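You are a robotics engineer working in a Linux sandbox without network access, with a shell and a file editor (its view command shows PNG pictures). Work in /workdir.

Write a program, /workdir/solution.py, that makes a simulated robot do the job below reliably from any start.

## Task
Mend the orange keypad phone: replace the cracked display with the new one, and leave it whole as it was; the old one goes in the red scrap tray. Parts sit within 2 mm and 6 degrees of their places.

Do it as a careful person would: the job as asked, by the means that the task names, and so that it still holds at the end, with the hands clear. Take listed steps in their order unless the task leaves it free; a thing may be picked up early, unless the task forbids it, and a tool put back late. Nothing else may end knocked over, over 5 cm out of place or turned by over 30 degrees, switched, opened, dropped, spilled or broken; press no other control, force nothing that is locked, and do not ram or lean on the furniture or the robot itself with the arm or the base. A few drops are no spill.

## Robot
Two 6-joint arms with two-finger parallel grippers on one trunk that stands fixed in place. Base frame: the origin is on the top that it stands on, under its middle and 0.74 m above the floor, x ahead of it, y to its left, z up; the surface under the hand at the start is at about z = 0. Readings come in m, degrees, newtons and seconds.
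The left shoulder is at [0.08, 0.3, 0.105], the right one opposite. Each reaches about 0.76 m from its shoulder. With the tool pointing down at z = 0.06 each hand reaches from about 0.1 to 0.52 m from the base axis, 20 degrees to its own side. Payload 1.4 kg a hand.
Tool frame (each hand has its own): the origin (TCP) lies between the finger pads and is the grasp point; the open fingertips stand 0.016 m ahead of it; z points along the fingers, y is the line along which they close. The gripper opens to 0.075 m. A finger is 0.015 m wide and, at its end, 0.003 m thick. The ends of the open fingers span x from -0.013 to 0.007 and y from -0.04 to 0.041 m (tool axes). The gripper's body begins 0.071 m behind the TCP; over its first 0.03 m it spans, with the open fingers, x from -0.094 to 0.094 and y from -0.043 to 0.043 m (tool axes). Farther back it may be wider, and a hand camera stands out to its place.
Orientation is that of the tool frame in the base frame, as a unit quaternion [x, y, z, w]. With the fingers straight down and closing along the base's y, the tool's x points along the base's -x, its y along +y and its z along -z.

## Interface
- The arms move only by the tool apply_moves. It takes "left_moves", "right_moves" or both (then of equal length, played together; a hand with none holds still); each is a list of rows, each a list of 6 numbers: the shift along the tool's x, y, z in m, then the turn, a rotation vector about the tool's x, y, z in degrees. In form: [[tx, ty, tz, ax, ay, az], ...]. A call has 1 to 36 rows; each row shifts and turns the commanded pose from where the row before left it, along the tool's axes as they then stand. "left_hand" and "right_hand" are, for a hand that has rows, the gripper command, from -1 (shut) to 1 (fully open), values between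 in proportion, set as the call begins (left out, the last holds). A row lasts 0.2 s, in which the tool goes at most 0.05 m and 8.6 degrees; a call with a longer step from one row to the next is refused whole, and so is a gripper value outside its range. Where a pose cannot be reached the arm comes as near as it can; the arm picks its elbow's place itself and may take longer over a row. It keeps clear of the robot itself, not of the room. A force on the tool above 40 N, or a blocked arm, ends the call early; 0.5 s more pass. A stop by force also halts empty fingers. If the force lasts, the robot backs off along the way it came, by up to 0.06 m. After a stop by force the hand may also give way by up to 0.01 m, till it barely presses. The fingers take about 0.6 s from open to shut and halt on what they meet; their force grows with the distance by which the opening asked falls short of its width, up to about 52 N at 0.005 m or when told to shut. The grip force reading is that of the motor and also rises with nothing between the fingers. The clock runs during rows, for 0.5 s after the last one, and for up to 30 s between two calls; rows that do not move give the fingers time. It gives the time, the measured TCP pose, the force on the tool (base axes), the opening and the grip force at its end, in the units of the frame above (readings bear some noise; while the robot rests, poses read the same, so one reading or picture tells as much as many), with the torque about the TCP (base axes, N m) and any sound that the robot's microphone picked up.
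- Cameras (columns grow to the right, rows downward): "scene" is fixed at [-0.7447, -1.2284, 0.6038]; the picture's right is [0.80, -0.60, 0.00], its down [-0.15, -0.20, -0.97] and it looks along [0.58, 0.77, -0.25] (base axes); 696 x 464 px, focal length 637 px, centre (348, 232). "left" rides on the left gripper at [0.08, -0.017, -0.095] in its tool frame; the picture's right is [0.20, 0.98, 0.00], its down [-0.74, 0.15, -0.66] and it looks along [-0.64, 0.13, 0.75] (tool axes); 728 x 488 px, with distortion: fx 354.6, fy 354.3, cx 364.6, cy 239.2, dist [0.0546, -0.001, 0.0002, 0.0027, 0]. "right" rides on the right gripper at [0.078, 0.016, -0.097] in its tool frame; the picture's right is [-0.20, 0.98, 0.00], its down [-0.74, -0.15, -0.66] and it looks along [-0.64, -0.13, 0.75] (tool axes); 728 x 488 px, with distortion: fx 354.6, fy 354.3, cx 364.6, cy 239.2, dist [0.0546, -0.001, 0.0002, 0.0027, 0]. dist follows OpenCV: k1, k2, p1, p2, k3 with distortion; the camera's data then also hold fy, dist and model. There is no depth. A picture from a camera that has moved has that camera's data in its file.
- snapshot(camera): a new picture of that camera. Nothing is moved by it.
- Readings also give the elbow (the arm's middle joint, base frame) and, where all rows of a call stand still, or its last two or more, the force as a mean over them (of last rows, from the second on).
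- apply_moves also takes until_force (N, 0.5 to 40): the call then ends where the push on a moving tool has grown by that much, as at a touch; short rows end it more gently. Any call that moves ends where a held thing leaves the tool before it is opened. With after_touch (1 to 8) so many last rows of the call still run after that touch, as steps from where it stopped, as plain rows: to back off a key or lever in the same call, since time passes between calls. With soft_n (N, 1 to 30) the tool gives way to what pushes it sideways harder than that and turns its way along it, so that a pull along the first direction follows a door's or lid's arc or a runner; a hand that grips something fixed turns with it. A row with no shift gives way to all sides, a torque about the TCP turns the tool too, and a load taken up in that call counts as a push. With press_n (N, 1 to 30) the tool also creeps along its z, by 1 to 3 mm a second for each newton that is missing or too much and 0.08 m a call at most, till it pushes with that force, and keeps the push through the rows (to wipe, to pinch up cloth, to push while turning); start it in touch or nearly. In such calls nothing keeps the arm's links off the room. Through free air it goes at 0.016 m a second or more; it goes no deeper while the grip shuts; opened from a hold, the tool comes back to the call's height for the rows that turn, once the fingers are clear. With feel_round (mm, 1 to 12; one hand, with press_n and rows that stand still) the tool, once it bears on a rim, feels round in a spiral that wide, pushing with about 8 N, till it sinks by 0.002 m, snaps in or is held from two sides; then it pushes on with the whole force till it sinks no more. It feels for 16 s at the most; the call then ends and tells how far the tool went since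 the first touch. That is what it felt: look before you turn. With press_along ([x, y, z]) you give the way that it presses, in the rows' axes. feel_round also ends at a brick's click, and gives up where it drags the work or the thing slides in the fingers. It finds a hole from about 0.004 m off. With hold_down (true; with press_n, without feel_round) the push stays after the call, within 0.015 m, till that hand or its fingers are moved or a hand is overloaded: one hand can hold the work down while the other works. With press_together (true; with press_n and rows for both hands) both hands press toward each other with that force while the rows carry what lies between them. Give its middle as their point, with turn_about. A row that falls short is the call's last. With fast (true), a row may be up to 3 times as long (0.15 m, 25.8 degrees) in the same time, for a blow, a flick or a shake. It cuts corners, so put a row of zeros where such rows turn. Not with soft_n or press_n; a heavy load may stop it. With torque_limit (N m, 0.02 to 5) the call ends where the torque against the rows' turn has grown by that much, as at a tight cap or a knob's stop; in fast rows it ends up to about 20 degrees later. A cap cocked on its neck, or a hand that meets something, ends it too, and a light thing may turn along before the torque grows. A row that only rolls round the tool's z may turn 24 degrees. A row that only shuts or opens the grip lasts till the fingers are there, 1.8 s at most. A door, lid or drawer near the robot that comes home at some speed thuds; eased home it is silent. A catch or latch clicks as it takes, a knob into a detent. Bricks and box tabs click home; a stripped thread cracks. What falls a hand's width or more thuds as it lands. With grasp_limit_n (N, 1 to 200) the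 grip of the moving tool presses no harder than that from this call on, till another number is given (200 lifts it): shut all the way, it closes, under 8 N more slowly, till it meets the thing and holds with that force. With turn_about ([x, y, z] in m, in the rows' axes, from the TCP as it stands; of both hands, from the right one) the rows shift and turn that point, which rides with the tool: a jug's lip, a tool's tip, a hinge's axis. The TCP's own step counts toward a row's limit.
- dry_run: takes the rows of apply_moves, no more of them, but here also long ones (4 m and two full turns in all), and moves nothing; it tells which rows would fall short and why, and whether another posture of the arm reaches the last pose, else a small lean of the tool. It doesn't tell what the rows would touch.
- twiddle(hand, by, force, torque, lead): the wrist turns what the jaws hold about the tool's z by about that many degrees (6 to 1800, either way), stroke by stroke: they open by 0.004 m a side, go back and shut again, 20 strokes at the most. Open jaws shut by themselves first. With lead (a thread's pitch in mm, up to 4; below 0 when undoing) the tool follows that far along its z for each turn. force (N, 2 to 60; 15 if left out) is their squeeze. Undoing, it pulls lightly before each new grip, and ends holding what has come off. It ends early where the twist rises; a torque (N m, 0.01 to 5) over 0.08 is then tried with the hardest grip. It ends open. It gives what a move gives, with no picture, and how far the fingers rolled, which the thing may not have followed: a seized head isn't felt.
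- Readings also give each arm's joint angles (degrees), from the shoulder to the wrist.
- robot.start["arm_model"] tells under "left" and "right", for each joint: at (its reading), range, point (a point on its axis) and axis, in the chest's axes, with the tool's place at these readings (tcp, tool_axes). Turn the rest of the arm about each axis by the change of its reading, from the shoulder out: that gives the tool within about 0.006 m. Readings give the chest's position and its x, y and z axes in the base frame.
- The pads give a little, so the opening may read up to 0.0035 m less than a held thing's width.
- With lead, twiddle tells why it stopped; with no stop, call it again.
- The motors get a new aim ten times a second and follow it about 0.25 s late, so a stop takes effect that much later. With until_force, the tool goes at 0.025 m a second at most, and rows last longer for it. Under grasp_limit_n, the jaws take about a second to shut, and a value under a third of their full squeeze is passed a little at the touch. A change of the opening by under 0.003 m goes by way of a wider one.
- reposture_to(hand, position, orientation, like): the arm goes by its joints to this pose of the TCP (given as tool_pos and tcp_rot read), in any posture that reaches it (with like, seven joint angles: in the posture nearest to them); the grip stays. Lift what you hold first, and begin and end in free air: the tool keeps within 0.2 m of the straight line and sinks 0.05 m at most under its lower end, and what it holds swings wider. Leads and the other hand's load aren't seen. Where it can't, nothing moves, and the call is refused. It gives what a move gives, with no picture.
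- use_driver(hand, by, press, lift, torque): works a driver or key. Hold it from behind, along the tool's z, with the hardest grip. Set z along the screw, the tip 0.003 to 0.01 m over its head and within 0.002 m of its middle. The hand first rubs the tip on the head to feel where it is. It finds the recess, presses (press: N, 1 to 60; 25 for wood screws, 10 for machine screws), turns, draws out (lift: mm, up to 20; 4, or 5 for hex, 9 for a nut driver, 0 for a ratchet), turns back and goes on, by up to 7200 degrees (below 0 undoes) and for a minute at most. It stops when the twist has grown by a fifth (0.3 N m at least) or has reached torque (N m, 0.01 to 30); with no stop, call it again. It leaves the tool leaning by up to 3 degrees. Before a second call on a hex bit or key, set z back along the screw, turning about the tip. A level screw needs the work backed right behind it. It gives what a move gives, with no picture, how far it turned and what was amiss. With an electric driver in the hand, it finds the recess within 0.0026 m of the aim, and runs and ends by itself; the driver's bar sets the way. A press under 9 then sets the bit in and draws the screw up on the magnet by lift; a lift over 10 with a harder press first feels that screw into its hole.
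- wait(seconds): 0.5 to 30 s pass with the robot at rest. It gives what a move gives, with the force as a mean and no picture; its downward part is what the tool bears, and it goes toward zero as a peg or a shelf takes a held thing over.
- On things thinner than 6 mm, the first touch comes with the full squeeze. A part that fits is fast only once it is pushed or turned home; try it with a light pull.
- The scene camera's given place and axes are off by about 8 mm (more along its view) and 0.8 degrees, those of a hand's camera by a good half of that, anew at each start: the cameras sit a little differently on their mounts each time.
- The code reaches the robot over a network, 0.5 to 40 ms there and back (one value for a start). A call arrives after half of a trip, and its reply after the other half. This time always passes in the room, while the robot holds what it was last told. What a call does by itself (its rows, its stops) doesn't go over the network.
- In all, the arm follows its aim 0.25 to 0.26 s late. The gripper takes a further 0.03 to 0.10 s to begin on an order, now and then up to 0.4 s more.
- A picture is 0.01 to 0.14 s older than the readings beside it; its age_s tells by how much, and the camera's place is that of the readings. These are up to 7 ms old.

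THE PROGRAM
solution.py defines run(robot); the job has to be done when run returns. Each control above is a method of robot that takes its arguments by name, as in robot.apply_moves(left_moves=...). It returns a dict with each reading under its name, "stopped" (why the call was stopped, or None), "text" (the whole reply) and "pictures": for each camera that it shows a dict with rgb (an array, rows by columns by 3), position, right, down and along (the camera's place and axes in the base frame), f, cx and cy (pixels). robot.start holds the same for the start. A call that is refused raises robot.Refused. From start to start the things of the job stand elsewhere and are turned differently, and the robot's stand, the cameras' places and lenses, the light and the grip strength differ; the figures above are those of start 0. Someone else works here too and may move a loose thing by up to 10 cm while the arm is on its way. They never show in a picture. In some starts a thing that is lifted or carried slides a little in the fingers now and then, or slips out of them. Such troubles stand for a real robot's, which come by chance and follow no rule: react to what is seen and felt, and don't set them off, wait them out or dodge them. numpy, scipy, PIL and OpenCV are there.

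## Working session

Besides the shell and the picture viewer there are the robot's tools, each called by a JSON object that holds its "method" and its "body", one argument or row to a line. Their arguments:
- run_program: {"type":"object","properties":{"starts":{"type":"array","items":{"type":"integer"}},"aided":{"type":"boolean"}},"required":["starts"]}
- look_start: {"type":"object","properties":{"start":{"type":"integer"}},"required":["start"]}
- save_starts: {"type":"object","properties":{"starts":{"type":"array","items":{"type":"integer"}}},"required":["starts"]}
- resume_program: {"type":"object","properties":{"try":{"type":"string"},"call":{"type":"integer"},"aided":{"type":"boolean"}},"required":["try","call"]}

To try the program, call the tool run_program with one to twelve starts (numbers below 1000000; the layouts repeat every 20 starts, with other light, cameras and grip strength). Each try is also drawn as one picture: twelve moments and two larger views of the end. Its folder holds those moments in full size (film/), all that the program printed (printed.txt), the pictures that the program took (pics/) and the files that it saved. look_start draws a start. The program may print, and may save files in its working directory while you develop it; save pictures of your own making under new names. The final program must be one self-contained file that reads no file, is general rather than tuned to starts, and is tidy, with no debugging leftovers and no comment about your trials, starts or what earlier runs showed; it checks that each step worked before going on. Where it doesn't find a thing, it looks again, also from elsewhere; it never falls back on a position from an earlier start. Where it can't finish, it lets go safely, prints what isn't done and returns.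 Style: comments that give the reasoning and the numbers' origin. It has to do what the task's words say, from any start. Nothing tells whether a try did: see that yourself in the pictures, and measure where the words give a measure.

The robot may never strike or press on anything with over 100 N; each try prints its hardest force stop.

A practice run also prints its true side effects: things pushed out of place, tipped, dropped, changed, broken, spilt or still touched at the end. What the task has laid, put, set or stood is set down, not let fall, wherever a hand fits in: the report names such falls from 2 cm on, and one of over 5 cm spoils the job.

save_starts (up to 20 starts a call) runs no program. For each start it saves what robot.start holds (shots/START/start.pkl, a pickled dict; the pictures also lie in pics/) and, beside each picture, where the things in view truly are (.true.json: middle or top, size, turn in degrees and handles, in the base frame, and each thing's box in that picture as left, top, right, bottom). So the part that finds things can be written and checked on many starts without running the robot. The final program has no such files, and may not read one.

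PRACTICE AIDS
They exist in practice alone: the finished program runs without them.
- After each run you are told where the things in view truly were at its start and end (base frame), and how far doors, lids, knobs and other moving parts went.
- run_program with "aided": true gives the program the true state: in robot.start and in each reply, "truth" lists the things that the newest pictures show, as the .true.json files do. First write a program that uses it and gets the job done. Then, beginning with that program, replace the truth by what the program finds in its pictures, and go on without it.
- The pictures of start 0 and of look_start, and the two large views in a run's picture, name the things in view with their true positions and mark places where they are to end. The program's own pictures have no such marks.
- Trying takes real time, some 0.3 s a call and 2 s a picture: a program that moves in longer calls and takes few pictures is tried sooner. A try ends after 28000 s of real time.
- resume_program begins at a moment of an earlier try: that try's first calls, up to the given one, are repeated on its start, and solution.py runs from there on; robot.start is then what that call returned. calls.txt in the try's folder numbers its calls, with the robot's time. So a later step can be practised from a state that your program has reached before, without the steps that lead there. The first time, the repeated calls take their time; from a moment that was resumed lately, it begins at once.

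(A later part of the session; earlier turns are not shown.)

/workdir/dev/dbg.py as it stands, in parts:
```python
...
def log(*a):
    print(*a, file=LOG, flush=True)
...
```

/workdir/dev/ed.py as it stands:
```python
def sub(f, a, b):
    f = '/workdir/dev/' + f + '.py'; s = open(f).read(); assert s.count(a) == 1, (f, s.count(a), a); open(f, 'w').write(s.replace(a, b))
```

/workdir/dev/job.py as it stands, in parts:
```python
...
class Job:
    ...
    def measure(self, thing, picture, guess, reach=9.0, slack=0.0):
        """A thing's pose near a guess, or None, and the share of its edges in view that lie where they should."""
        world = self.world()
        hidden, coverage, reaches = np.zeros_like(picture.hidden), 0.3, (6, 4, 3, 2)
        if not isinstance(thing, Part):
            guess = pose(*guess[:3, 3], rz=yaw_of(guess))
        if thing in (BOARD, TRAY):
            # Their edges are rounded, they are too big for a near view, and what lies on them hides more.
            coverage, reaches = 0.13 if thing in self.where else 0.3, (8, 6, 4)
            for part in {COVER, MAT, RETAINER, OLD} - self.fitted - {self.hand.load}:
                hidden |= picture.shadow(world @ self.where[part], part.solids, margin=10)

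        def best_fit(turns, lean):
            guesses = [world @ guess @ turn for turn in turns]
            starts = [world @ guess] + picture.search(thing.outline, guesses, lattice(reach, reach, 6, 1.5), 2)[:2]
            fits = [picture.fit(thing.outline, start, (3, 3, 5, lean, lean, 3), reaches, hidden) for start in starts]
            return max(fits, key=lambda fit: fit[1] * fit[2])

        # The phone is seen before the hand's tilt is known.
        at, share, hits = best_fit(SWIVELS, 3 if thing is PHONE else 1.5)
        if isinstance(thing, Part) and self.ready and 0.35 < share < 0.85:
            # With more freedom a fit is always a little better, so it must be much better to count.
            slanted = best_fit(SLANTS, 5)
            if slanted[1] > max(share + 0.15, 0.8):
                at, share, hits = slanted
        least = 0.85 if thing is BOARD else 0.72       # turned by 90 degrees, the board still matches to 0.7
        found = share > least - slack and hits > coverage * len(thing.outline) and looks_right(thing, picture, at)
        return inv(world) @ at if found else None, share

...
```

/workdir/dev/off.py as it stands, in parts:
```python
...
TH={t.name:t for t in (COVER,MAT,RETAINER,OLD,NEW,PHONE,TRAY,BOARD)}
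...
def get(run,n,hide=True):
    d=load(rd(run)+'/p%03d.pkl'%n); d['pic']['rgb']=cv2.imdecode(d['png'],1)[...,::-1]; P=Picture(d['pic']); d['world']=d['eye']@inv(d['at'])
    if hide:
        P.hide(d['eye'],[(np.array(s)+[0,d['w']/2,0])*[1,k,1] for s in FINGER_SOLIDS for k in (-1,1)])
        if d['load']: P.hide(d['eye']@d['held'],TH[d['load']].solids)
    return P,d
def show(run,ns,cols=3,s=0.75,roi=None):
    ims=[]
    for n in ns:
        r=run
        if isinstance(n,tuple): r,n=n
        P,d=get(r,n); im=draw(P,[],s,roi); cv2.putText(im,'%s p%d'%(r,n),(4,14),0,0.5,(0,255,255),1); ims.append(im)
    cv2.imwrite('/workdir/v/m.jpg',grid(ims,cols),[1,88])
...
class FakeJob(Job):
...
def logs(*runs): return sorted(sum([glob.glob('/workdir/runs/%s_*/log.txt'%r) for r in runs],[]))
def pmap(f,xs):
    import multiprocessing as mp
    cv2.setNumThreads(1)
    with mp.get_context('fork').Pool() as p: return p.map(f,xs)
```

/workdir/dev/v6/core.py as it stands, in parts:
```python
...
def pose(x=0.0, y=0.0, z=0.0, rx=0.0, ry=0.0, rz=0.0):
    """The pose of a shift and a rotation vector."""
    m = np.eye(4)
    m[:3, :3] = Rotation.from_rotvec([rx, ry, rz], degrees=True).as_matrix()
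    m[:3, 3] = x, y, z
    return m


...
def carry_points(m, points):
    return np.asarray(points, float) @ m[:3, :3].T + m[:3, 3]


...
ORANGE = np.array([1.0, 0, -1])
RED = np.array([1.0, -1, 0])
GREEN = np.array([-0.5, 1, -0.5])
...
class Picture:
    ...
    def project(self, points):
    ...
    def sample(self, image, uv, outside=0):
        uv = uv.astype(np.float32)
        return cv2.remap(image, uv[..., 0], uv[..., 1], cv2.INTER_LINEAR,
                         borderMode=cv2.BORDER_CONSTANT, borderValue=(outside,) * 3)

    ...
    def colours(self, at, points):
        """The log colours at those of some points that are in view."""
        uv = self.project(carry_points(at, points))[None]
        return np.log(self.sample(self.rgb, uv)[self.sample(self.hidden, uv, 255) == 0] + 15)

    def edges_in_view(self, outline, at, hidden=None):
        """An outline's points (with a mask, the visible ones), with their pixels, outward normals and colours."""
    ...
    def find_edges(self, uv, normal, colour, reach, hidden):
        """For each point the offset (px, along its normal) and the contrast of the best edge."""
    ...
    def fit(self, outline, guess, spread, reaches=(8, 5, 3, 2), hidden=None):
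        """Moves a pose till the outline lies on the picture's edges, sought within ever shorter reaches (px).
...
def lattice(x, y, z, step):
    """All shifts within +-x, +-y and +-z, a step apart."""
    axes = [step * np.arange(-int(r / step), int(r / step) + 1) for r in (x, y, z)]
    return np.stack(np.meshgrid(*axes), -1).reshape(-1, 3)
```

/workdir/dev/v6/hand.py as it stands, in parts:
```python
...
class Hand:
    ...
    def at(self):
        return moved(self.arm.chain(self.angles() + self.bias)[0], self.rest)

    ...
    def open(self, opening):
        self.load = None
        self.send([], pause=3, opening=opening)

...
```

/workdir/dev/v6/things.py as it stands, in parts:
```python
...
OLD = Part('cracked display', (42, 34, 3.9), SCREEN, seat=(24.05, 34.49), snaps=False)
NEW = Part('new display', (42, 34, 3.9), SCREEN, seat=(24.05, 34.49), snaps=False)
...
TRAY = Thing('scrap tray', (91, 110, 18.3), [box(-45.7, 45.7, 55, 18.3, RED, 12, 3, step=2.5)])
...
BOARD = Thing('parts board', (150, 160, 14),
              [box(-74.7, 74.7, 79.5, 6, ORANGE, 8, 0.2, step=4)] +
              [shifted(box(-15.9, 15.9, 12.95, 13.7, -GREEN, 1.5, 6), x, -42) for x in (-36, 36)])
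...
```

```bash
cd /workdir && for r in 035 043; do echo $r; grep -h "misfit key mat" runs/${r}_*/log.txt | awk '$4<3' | grep IN | cut -c17-75; done; grep -hE "p(29|30|31) " runs/043_start5618/log.txt | cut -c1-170; grep -hE "p27 " runs/043_start7205/log.txt | cut -c1-170; grep -hE "p25 " runs/043_start7000/log.txt | cut -c1-170;  grep -hE "p24 " runs/035_start3000/log.txt | cut -c1-170
python3 - <<'EOF'
exec(open('/workdir/dev/off.py').read())
show('x',[('043_start5618',30),('043_start7205',27),('043_start7000',25)],3,2.2,(250,90,470,290))
EOF
```

```text
035
 0.26 0.81 [ 0.2  0.1  0.5 -0.3 -0.2  0.1]  IN
 0.34 0.57 [ 0.3  0.1  0.5  0.6 -0.4 -0.1]  IN
 0.38 0.61 [ 0.  -0.2  0.5 -0.  -0.   0.5]  IN
 0.50 0.20 [ 0.7  0.3 -0.   0.3  0.   0. ]  IN
 0.26 1.23 [-0.  -0.4  1.   0.6 -0.2 -0. ]  IN
 0.24 1.10 [ 0.8 -0.  -0.2  0.7 -0.3  0. ]  IN
 0.36 0.29 [ 0.4  0.1  0.  -0.  -0.1  0.4]  IN
 0.14 0.68 [-0.  -0.   0.5 -0.2 -0.2  0.2]  IN
 0.61 1.13 [ 1.1  0.3  0.1  1.1  0.3 -0.1]  IN
 0.89 1.62 [0.8 0.  0.9 0.9 2.2 0. ]  IN
 0.79 0.75 [ 0.7  0.2  0.9  0.3 -0.2  0.2]  IN
 0.47 0.47 [ 0.7  0.3  0.1 -0.1  0.6  0. ]  IN
 0.32 0.53 [ 0.3  0.2  0.3 -0.   0.1  0. ]  IN
043
 0.35 1.10 [-0.7 -0.   1.6  0.3 -0.6 -0.1] 1 IN
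 0.83 1.04 [0.4 0.1 0.7 0.2 1.1 0.3] 1 IN
 0.26 0.40 [ 0.5  0.1  0.1  0.2 -0.1  0. ] 1 IN
 0.51 0.30 [0.3 0.  0.6 0.2 0.2 0.1] 1 IN
 0.11 1.15 [ 0.1 -0.1  1.1  0.8  0.3 -0.1] 1 IN
 0.40 0.12 [ 0.6  0.1 -0.2 -0.1 -0.2  0.2] 1 IN
 0.21 1.59 [-0.   0.1  1.4  1.2  0.5  0.1] 1 IN
 0.27 0.77 [-0.3 -0.   1.1  0.1  0.2  0.2] 1 IN
 0.30 0.90 [ 0.4 -0.1  0.3  0.6  0.5  0.3] 1 IN
 0.80 1.38 [ 0.5 -0.5  1.2  0.8  1.8  0.2] 1 IN
 0.31 1.15 [-0.  -0.3  1.2  0.7  0.9  0.1] 1 IN
  p29 held 0.73/0.50 [-0.4 -0.   0.   0.2 -0.3  0.2]
  p29 measure scrap tray 0.99/0.62 guess [ 66.6 -98.2  -3.4  93.7] [ 54.8 -97.8  -0.2  -1.6   1.5  90.8] hand [ -1.6 -12.4  48.3   1.5  -1.3 -91.1]
  p29 measure scrap tray 0.99/0.62 guess [ 54.8 -97.8  -0.2 -89.2] [ 54.8 -97.8  -0.2  -1.6  -1.6 -89.2] hand [ 1.7 12.3 48.2  1.4  1.5 88.9]
  p30 measure cracked display 0.76/0.76 guess [ 54.3 -97.5   5.1  -0.1] [ 54.5 -97.    5.2  -0.8   1.   -0.1] hand [-2.  -0.4 45.4  0.8 -0.7  0. ]
  p30 measure cracked display 0.68/0.68 guess [ 54.5 -97.    5.2 179.9] None hand None
  p31 measure new display 0.91/0.91 guess [-109.2  -90.9   12.1   -6. ] [-121.3  -90.3   15.3   -0.7    0.6   -7.7] hand [12.8  1.4 37.1  0.6 -0.6  1.7]
  p31 measure new display 0.58/0.58 guess [-121.3  -90.3   15.3  172.3] None hand None
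  p27 measure cracked display 0.82/0.82 guess [  69.  -151.3    5.7    0.2] [  68.7 -151.     5.7    0.1    0.5    0.4] hand [-0.1  1.4 46.1 -0.2 -0.2 -0.1]
  p27 measure cracked display 0.65/0.65 guess [  68.7 -151.     5.7 -179.6] None hand None
  p25 measure cracked display 0.83/0.83 guess [  72.6 -151.4    7.2    0.2] [  72.9 -151.     7.3   -0.3    0.3    0.2] hand [ 0.  -2.4 42.9  0.  -0.3 -0. ]
  p25 measure cracked display 0.69/0.69 guess [  72.9 -151.     7.3 -179.8] None hand None
  p24 measure new display 0.59/0.59 guess [ -38.4 -122.7   -4.6  -85.2] None hand NoneTraceback (most recent call last):
  File "<stdin>", line 2, in <module>
  File "<string>", line 17, in show
  File "<string>", line 56, in grid
  File "<string>", line 56, in <genexpr>
AttributeError: 'NoneType' object has no attribute 'shape'
```

View /workdir/v/m.jpg

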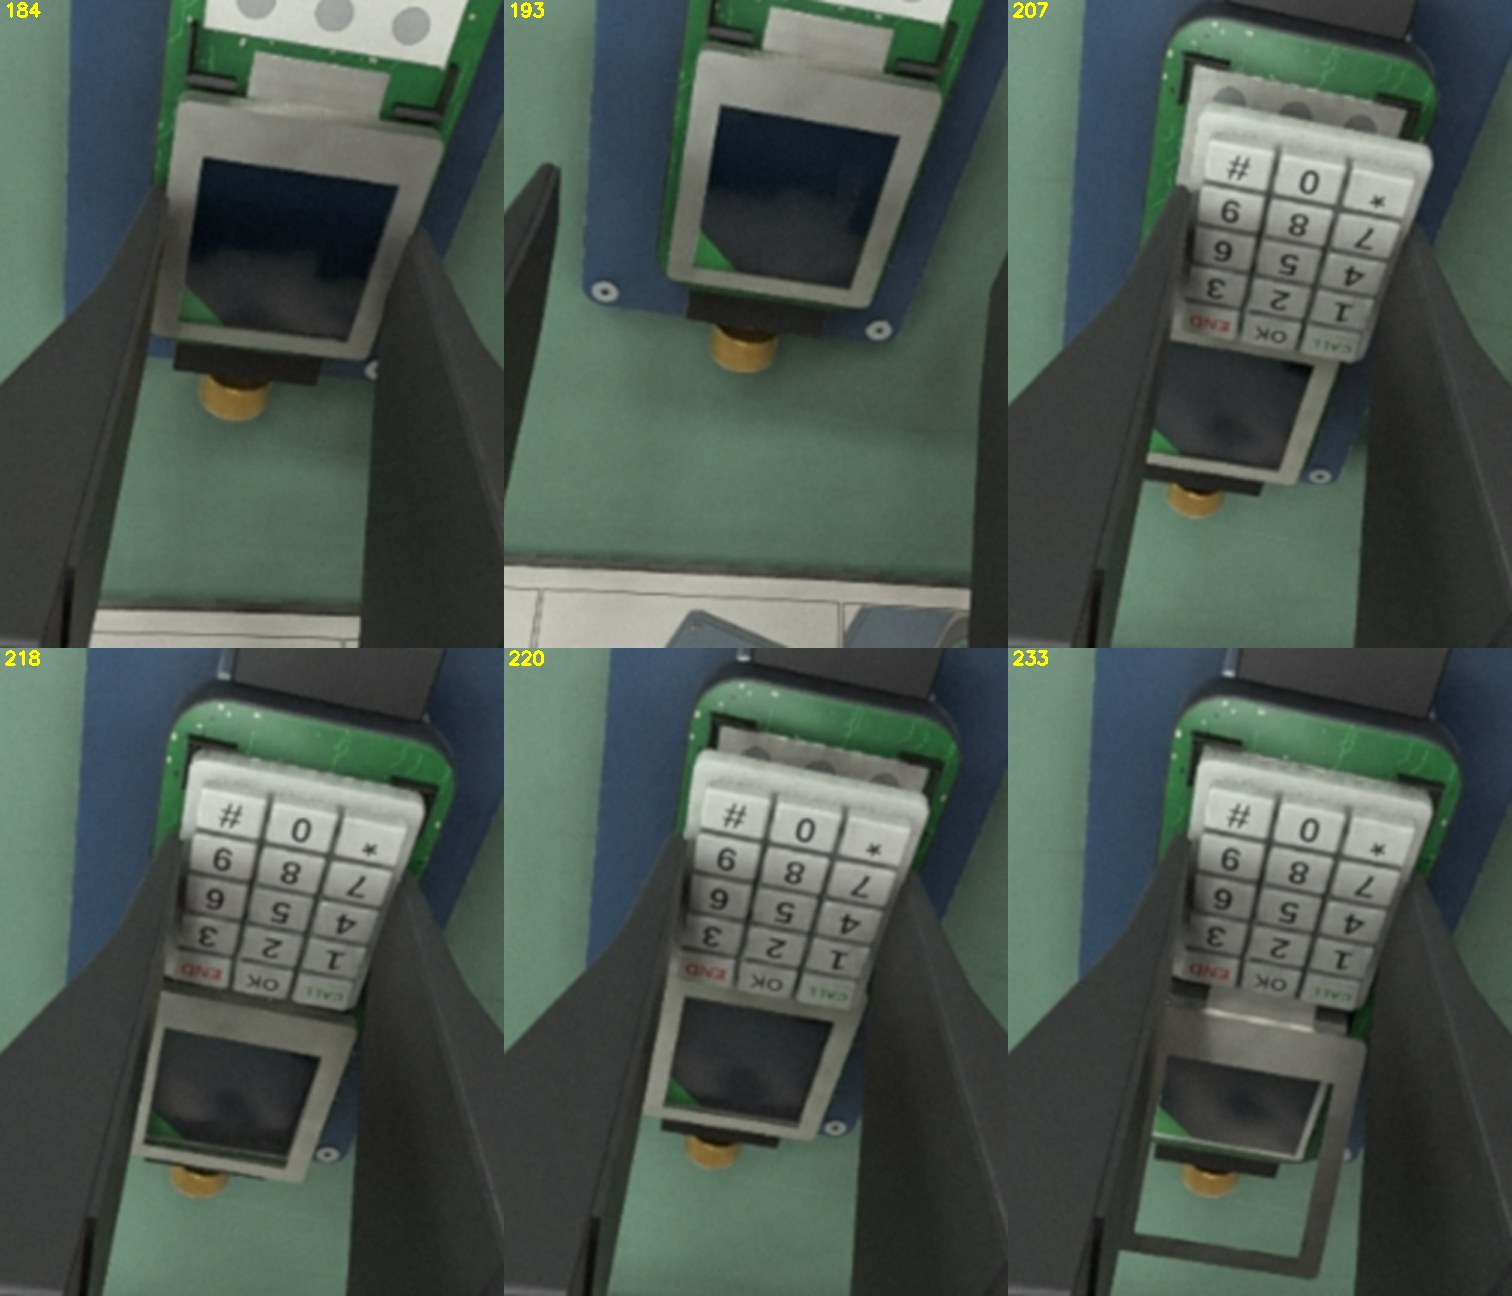

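```bash
cd /workdir && python3 - <<'EOF'
exec(open('/workdir/dev/off.py').read())
ims=[]
for r,n in [('043_start5618',30),('043_start7205',27),('043_start7000',25)]:
    P,d=get(r,n); J=FakeJob(d); at,sh=J.measure(OLD,P,J.where[OLD],reach=12); at=d['world']@at
    pts,uv,nm,col=P.edges_in_view(OLD.outline,at,P.hidden); off,con=P.find_edges(uv,nm,col,2,P.hidden)
    ok=(np.clip((con-.03)/.1,0,1)>.3)&(np.abs(off)<1)
    c=uv.mean(0).astype(int); s=4; x0,y0=c-55
    im=cv2.resize(P.rgb[y0:y0+110,x0:x0+110,::-1].astype(np.uint8),None,fx=s,fy=s,interpolation=cv2.INTER_CUBIC)
    for p,k in zip(uv,ok): cv2.circle(im,tuple(((p-[x0,y0]+.5)*s).astype(int).tolist()),2,(0,255,0) if k else (255,0,255),-1)
    ims.append(im); print(r,sh,ok.mean())
cv2.imwrite('/workdir/v/m2.jpg',np.hstack(ims))
EOF
```

```text
043_start5618 0.7586206896551724 0.75
043_start7205 0.8146551724137931 0.8189655172413793
043_start7000 0.8275862068965517 0.8275862068965517
```

View /workdir/v/m2.jpg

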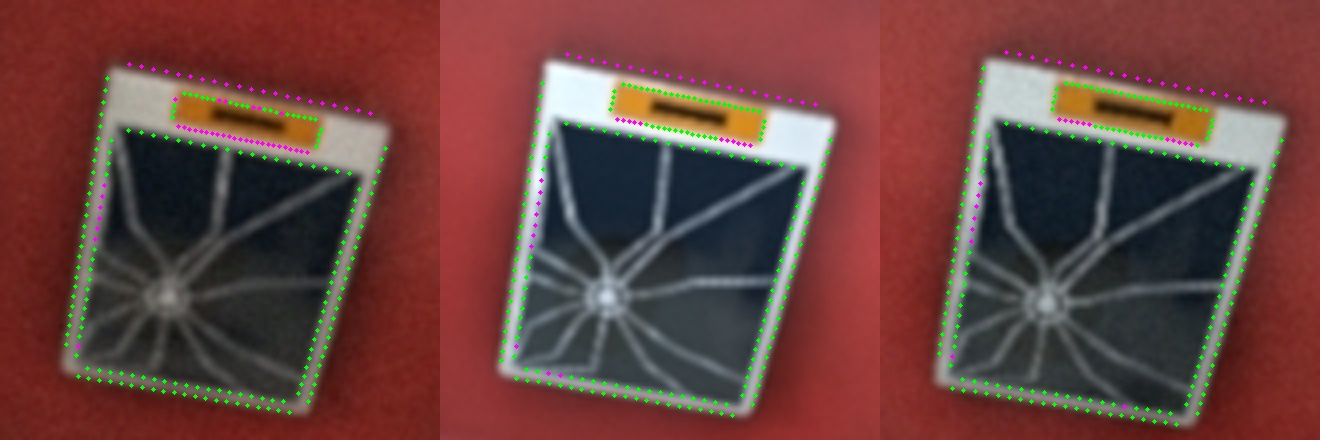

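```bash
cd /workdir && cat > /tmp/e.py <<'EOF'
exec(open('/workdir/dev/ed.py').read())
sub('job','''        least = 0.85 if thing is BOARD else 0.72       # turned by 90 degrees, the board still matches to 0.7
''','''        # Turned by 90 degrees, the board still matches to 0.7. The old display's walls don't show in the red tray.
        least = {BOARD: 0.85, OLD: 0.65}.get(thing, 0.72)
''')
EOF
python3 /tmp/e.py; cat > dev/t_marg.py <<'EOF'
exec(open('/workdir/dev/off.py').read())
cases=[]
for lg in logs('031','035','043'):
    run=lg.split('/')[-2]; L=open(lg).read().split('\n'); seen=set(); started=False
    for l in L:
        started|=l.startswith('bring')
        m=re.match(r'  p(\d+) measure (.*?) (\d\.\d\d)/(\d\.\d\d) guess \[(.*?)\] \[(.*?)\] hand',l)
        if m and started and (m[1],m[2]) not in seen and m[2] in ('new display','cracked display','retainer','scrap tray') and float(m[3])>.74:
            seen.add((m[1],m[2])); cases.append((run,int(m[1]),m[2],np.array(m[6].split(),float)))
def one(c):
    run,n,name,rel=c; P,d=get(run,n); t=TH[name]; at=d['world']@d['where']['orange phone']@pose(*rel)
    if t is not TRAY: at=P.fit(t.outline,at,(3,3,5,1.5,1.5,3),(4,3,2))[0]
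    if t in (OLD,NEW):
        x,y=np.meshgrid(np.arange(-12,17,.5),np.arange(-13,13,.5)); uv=P.project(carry_points(at,np.dstack([x,y,np.full_like(x,3.62)])))
        g=np.log(P.sample(P.rgb,uv).mean(2)+15); li=cv2.morphologyEx(cv2.blur(g,(2,2)),cv2.MORPH_TOPHAT,np.ones((7,7),np.uint8))
        return [(name,(li>.15)[P.sample(P.hidden,uv,255)==0].mean(),run,n)]
    if t is TRAY: return [(name,np.median(P.colours(at@pose(z=4),lattice(30,40,0,5))@RED),run,n)]
    f=P.colours(at,[(x,y,4.7) for x in range(-22,23,2) for y in (-19,19)]+[(-22,y,4.7) for y in range(-18,19,2)])
    return [('ret orange',np.percentile(f@ORANGE,80),run,n),('ret green',np.median(f@GREEN),run,n)]
R=sum(pmap(one,cases),[])
for k in sorted({r[0] for r in R}):
    v=sorted(r[1:] for r in R if r[0]==k); print(k,len(v),'low',[(round(float(a),3),b[4:],c) for a,b,c in v[:2]],'high',[(round(float(a),3),b[4:],c) for a,b,c in v[-3:]])
EOF
python3 dev/t_marg.py
```

```text
cracked display 128 low [(0.243, 'start1911', 22), (0.248, 'start1300', 21)] high [(0.335, 'start7000', 21), (0.335, 'start2112', 50), (0.341, 'start5618', 25)]
new display 135 low [(0.0, 'start1502', 87), (0.0, 'start1502', 94)] high [(0.014, 'start1502', 148), (0.015, 'start1502', 115), (0.055, 'start1502', 72)]
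ret green 210 low [(0.004, 'start1705', 37), (0.005, 'start1808', 37)] high [(0.066, 'start7811', 39), (0.067, 'start7000', 43), (0.084, 'start7811', 45)]
ret orange 210 low [(-0.041, 'start7205', 39), (-0.038, 'start7205', 18)] high [(0.226, 'start4010', 32), (0.231, 'start4010', 17), (0.241, 'start4010', 33)]
scrap tray 34 low [(0.717, 'start3202', 25), (0.76, 'start7710', 25)] high [(0.93, 'start3808', 25), (0.934, 'start5618', 29), (0.948, 'start1808', 28)]
```

```bash
cd /workdir && awk 'length>120{print FILENAME": "FNR": "length}' dev/core.py dev/things.py dev/hand.py dev/job.py; dev/mk.sh final; mkdir -p dev/v7; cp dev/core.py dev/things.py dev/hand.py dev/job.py solution.py dev/v7/; md5sum solution.py; diff dev/v5/solution.py solution.py | grep '^>' | cut -c1-125
```

```text
756178d83d7b6e384a216c120e7bdf2c  solution.py
>             # Anything may lie behind the grey fingers. The short edge at the tip gets closer points.
>             rows.append(line(a + cut * (b - a), b - cut * (b - a), ANY, step=step))
>         self.snaps = 0                          # how many snaps were heard to take, less those that popped open
>             heard = str(self.reply.get('heard', ''))
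>             self.snaps += heard.count('snap') - heard.count('pop')
>             if share > 0.85:
>         # Turned by 90 degrees, the board still matches to 0.7. The old display's walls don't show in the red tray.
>         least = {BOARD: 0.85, OLD: 0.65}.get(thing, 0.72)
>         if not any(hand.calibrated for _ in self.views(hand.at()[:2, 3])):
>         self.find(PHONE, lambda at: pose(at[0, 3] - 15, at[1, 3], 90, rz=np.clip(yaw_of(at), -45, 45)))
>         if part is RETAINER:
>             hand.snaps = 0      # it is the lowest part that snaps on, so now none is fast
>     def snapped(self, part):
>         """Whether a part, and the one beneath it that snaps on, were heard to take hold."""
>         return self.hand.snaps >= (2 if part is COVER else 1)
> 
>     def check_retainer(self, picture=None):
>         """The mat lies on the retainer's tab, so it can push the retainer off. That is heard, and may be seen."""
>         seated = self.snapped(RETAINER)
>         if seated and picture:
>             # From over the mat, the retainer is measured to about 1.5 mm.
>             at, _ = self.measure(RETAINER, picture, self.where[PHONE] @ RETAINER.seat, reach=3)
>             seated = at is not None and max(self.misfit(RETAINER, at)) < 4
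>         if not seated:
>             raise Trouble('the retainer has come off its snaps')
> 
>         2 to 3 mm inside them, while its other corners clear their 2 mm. It slides left to the guide, lowers its
>         # The retainer's tab reaches 4 mm under the mat, which must land on it so as not to ram its end.
>         back = -1.7 if part is MAT else -2.5
>         start = (back, -3, 4, -6, 5, 0.5)
>                          ((back, -3, 0, -6, 5, 0.5), (0, 0, -1.5), 4),
>                          ((back, 0.3, 0, -6, 5, 0.5), (0, 3.5, -1.2), 5),
>                          ((back, 0.3, 0, 0.5, 5, 0.5), (0, 1.5, -1.5), 5),
>             if part is MAT:
>                 self.check_retainer()
>             seated = self.snapped(part) if part.snaps else up < 1.6
>         seated = aside < 1.2 and (up < 1.8 and self.snapped(part) if part.snaps else up < 1.5)
>         if part is MAT and self.in_phone(at):
>             self.check_retainer(picture)
>     beneath = {RETAINER: NEW, MAT: RETAINER, COVER: MAT}
>             if target is PHONE and part in beneath:
>                 # The part beneath may have been shifted, and then this one can't be seated.
```

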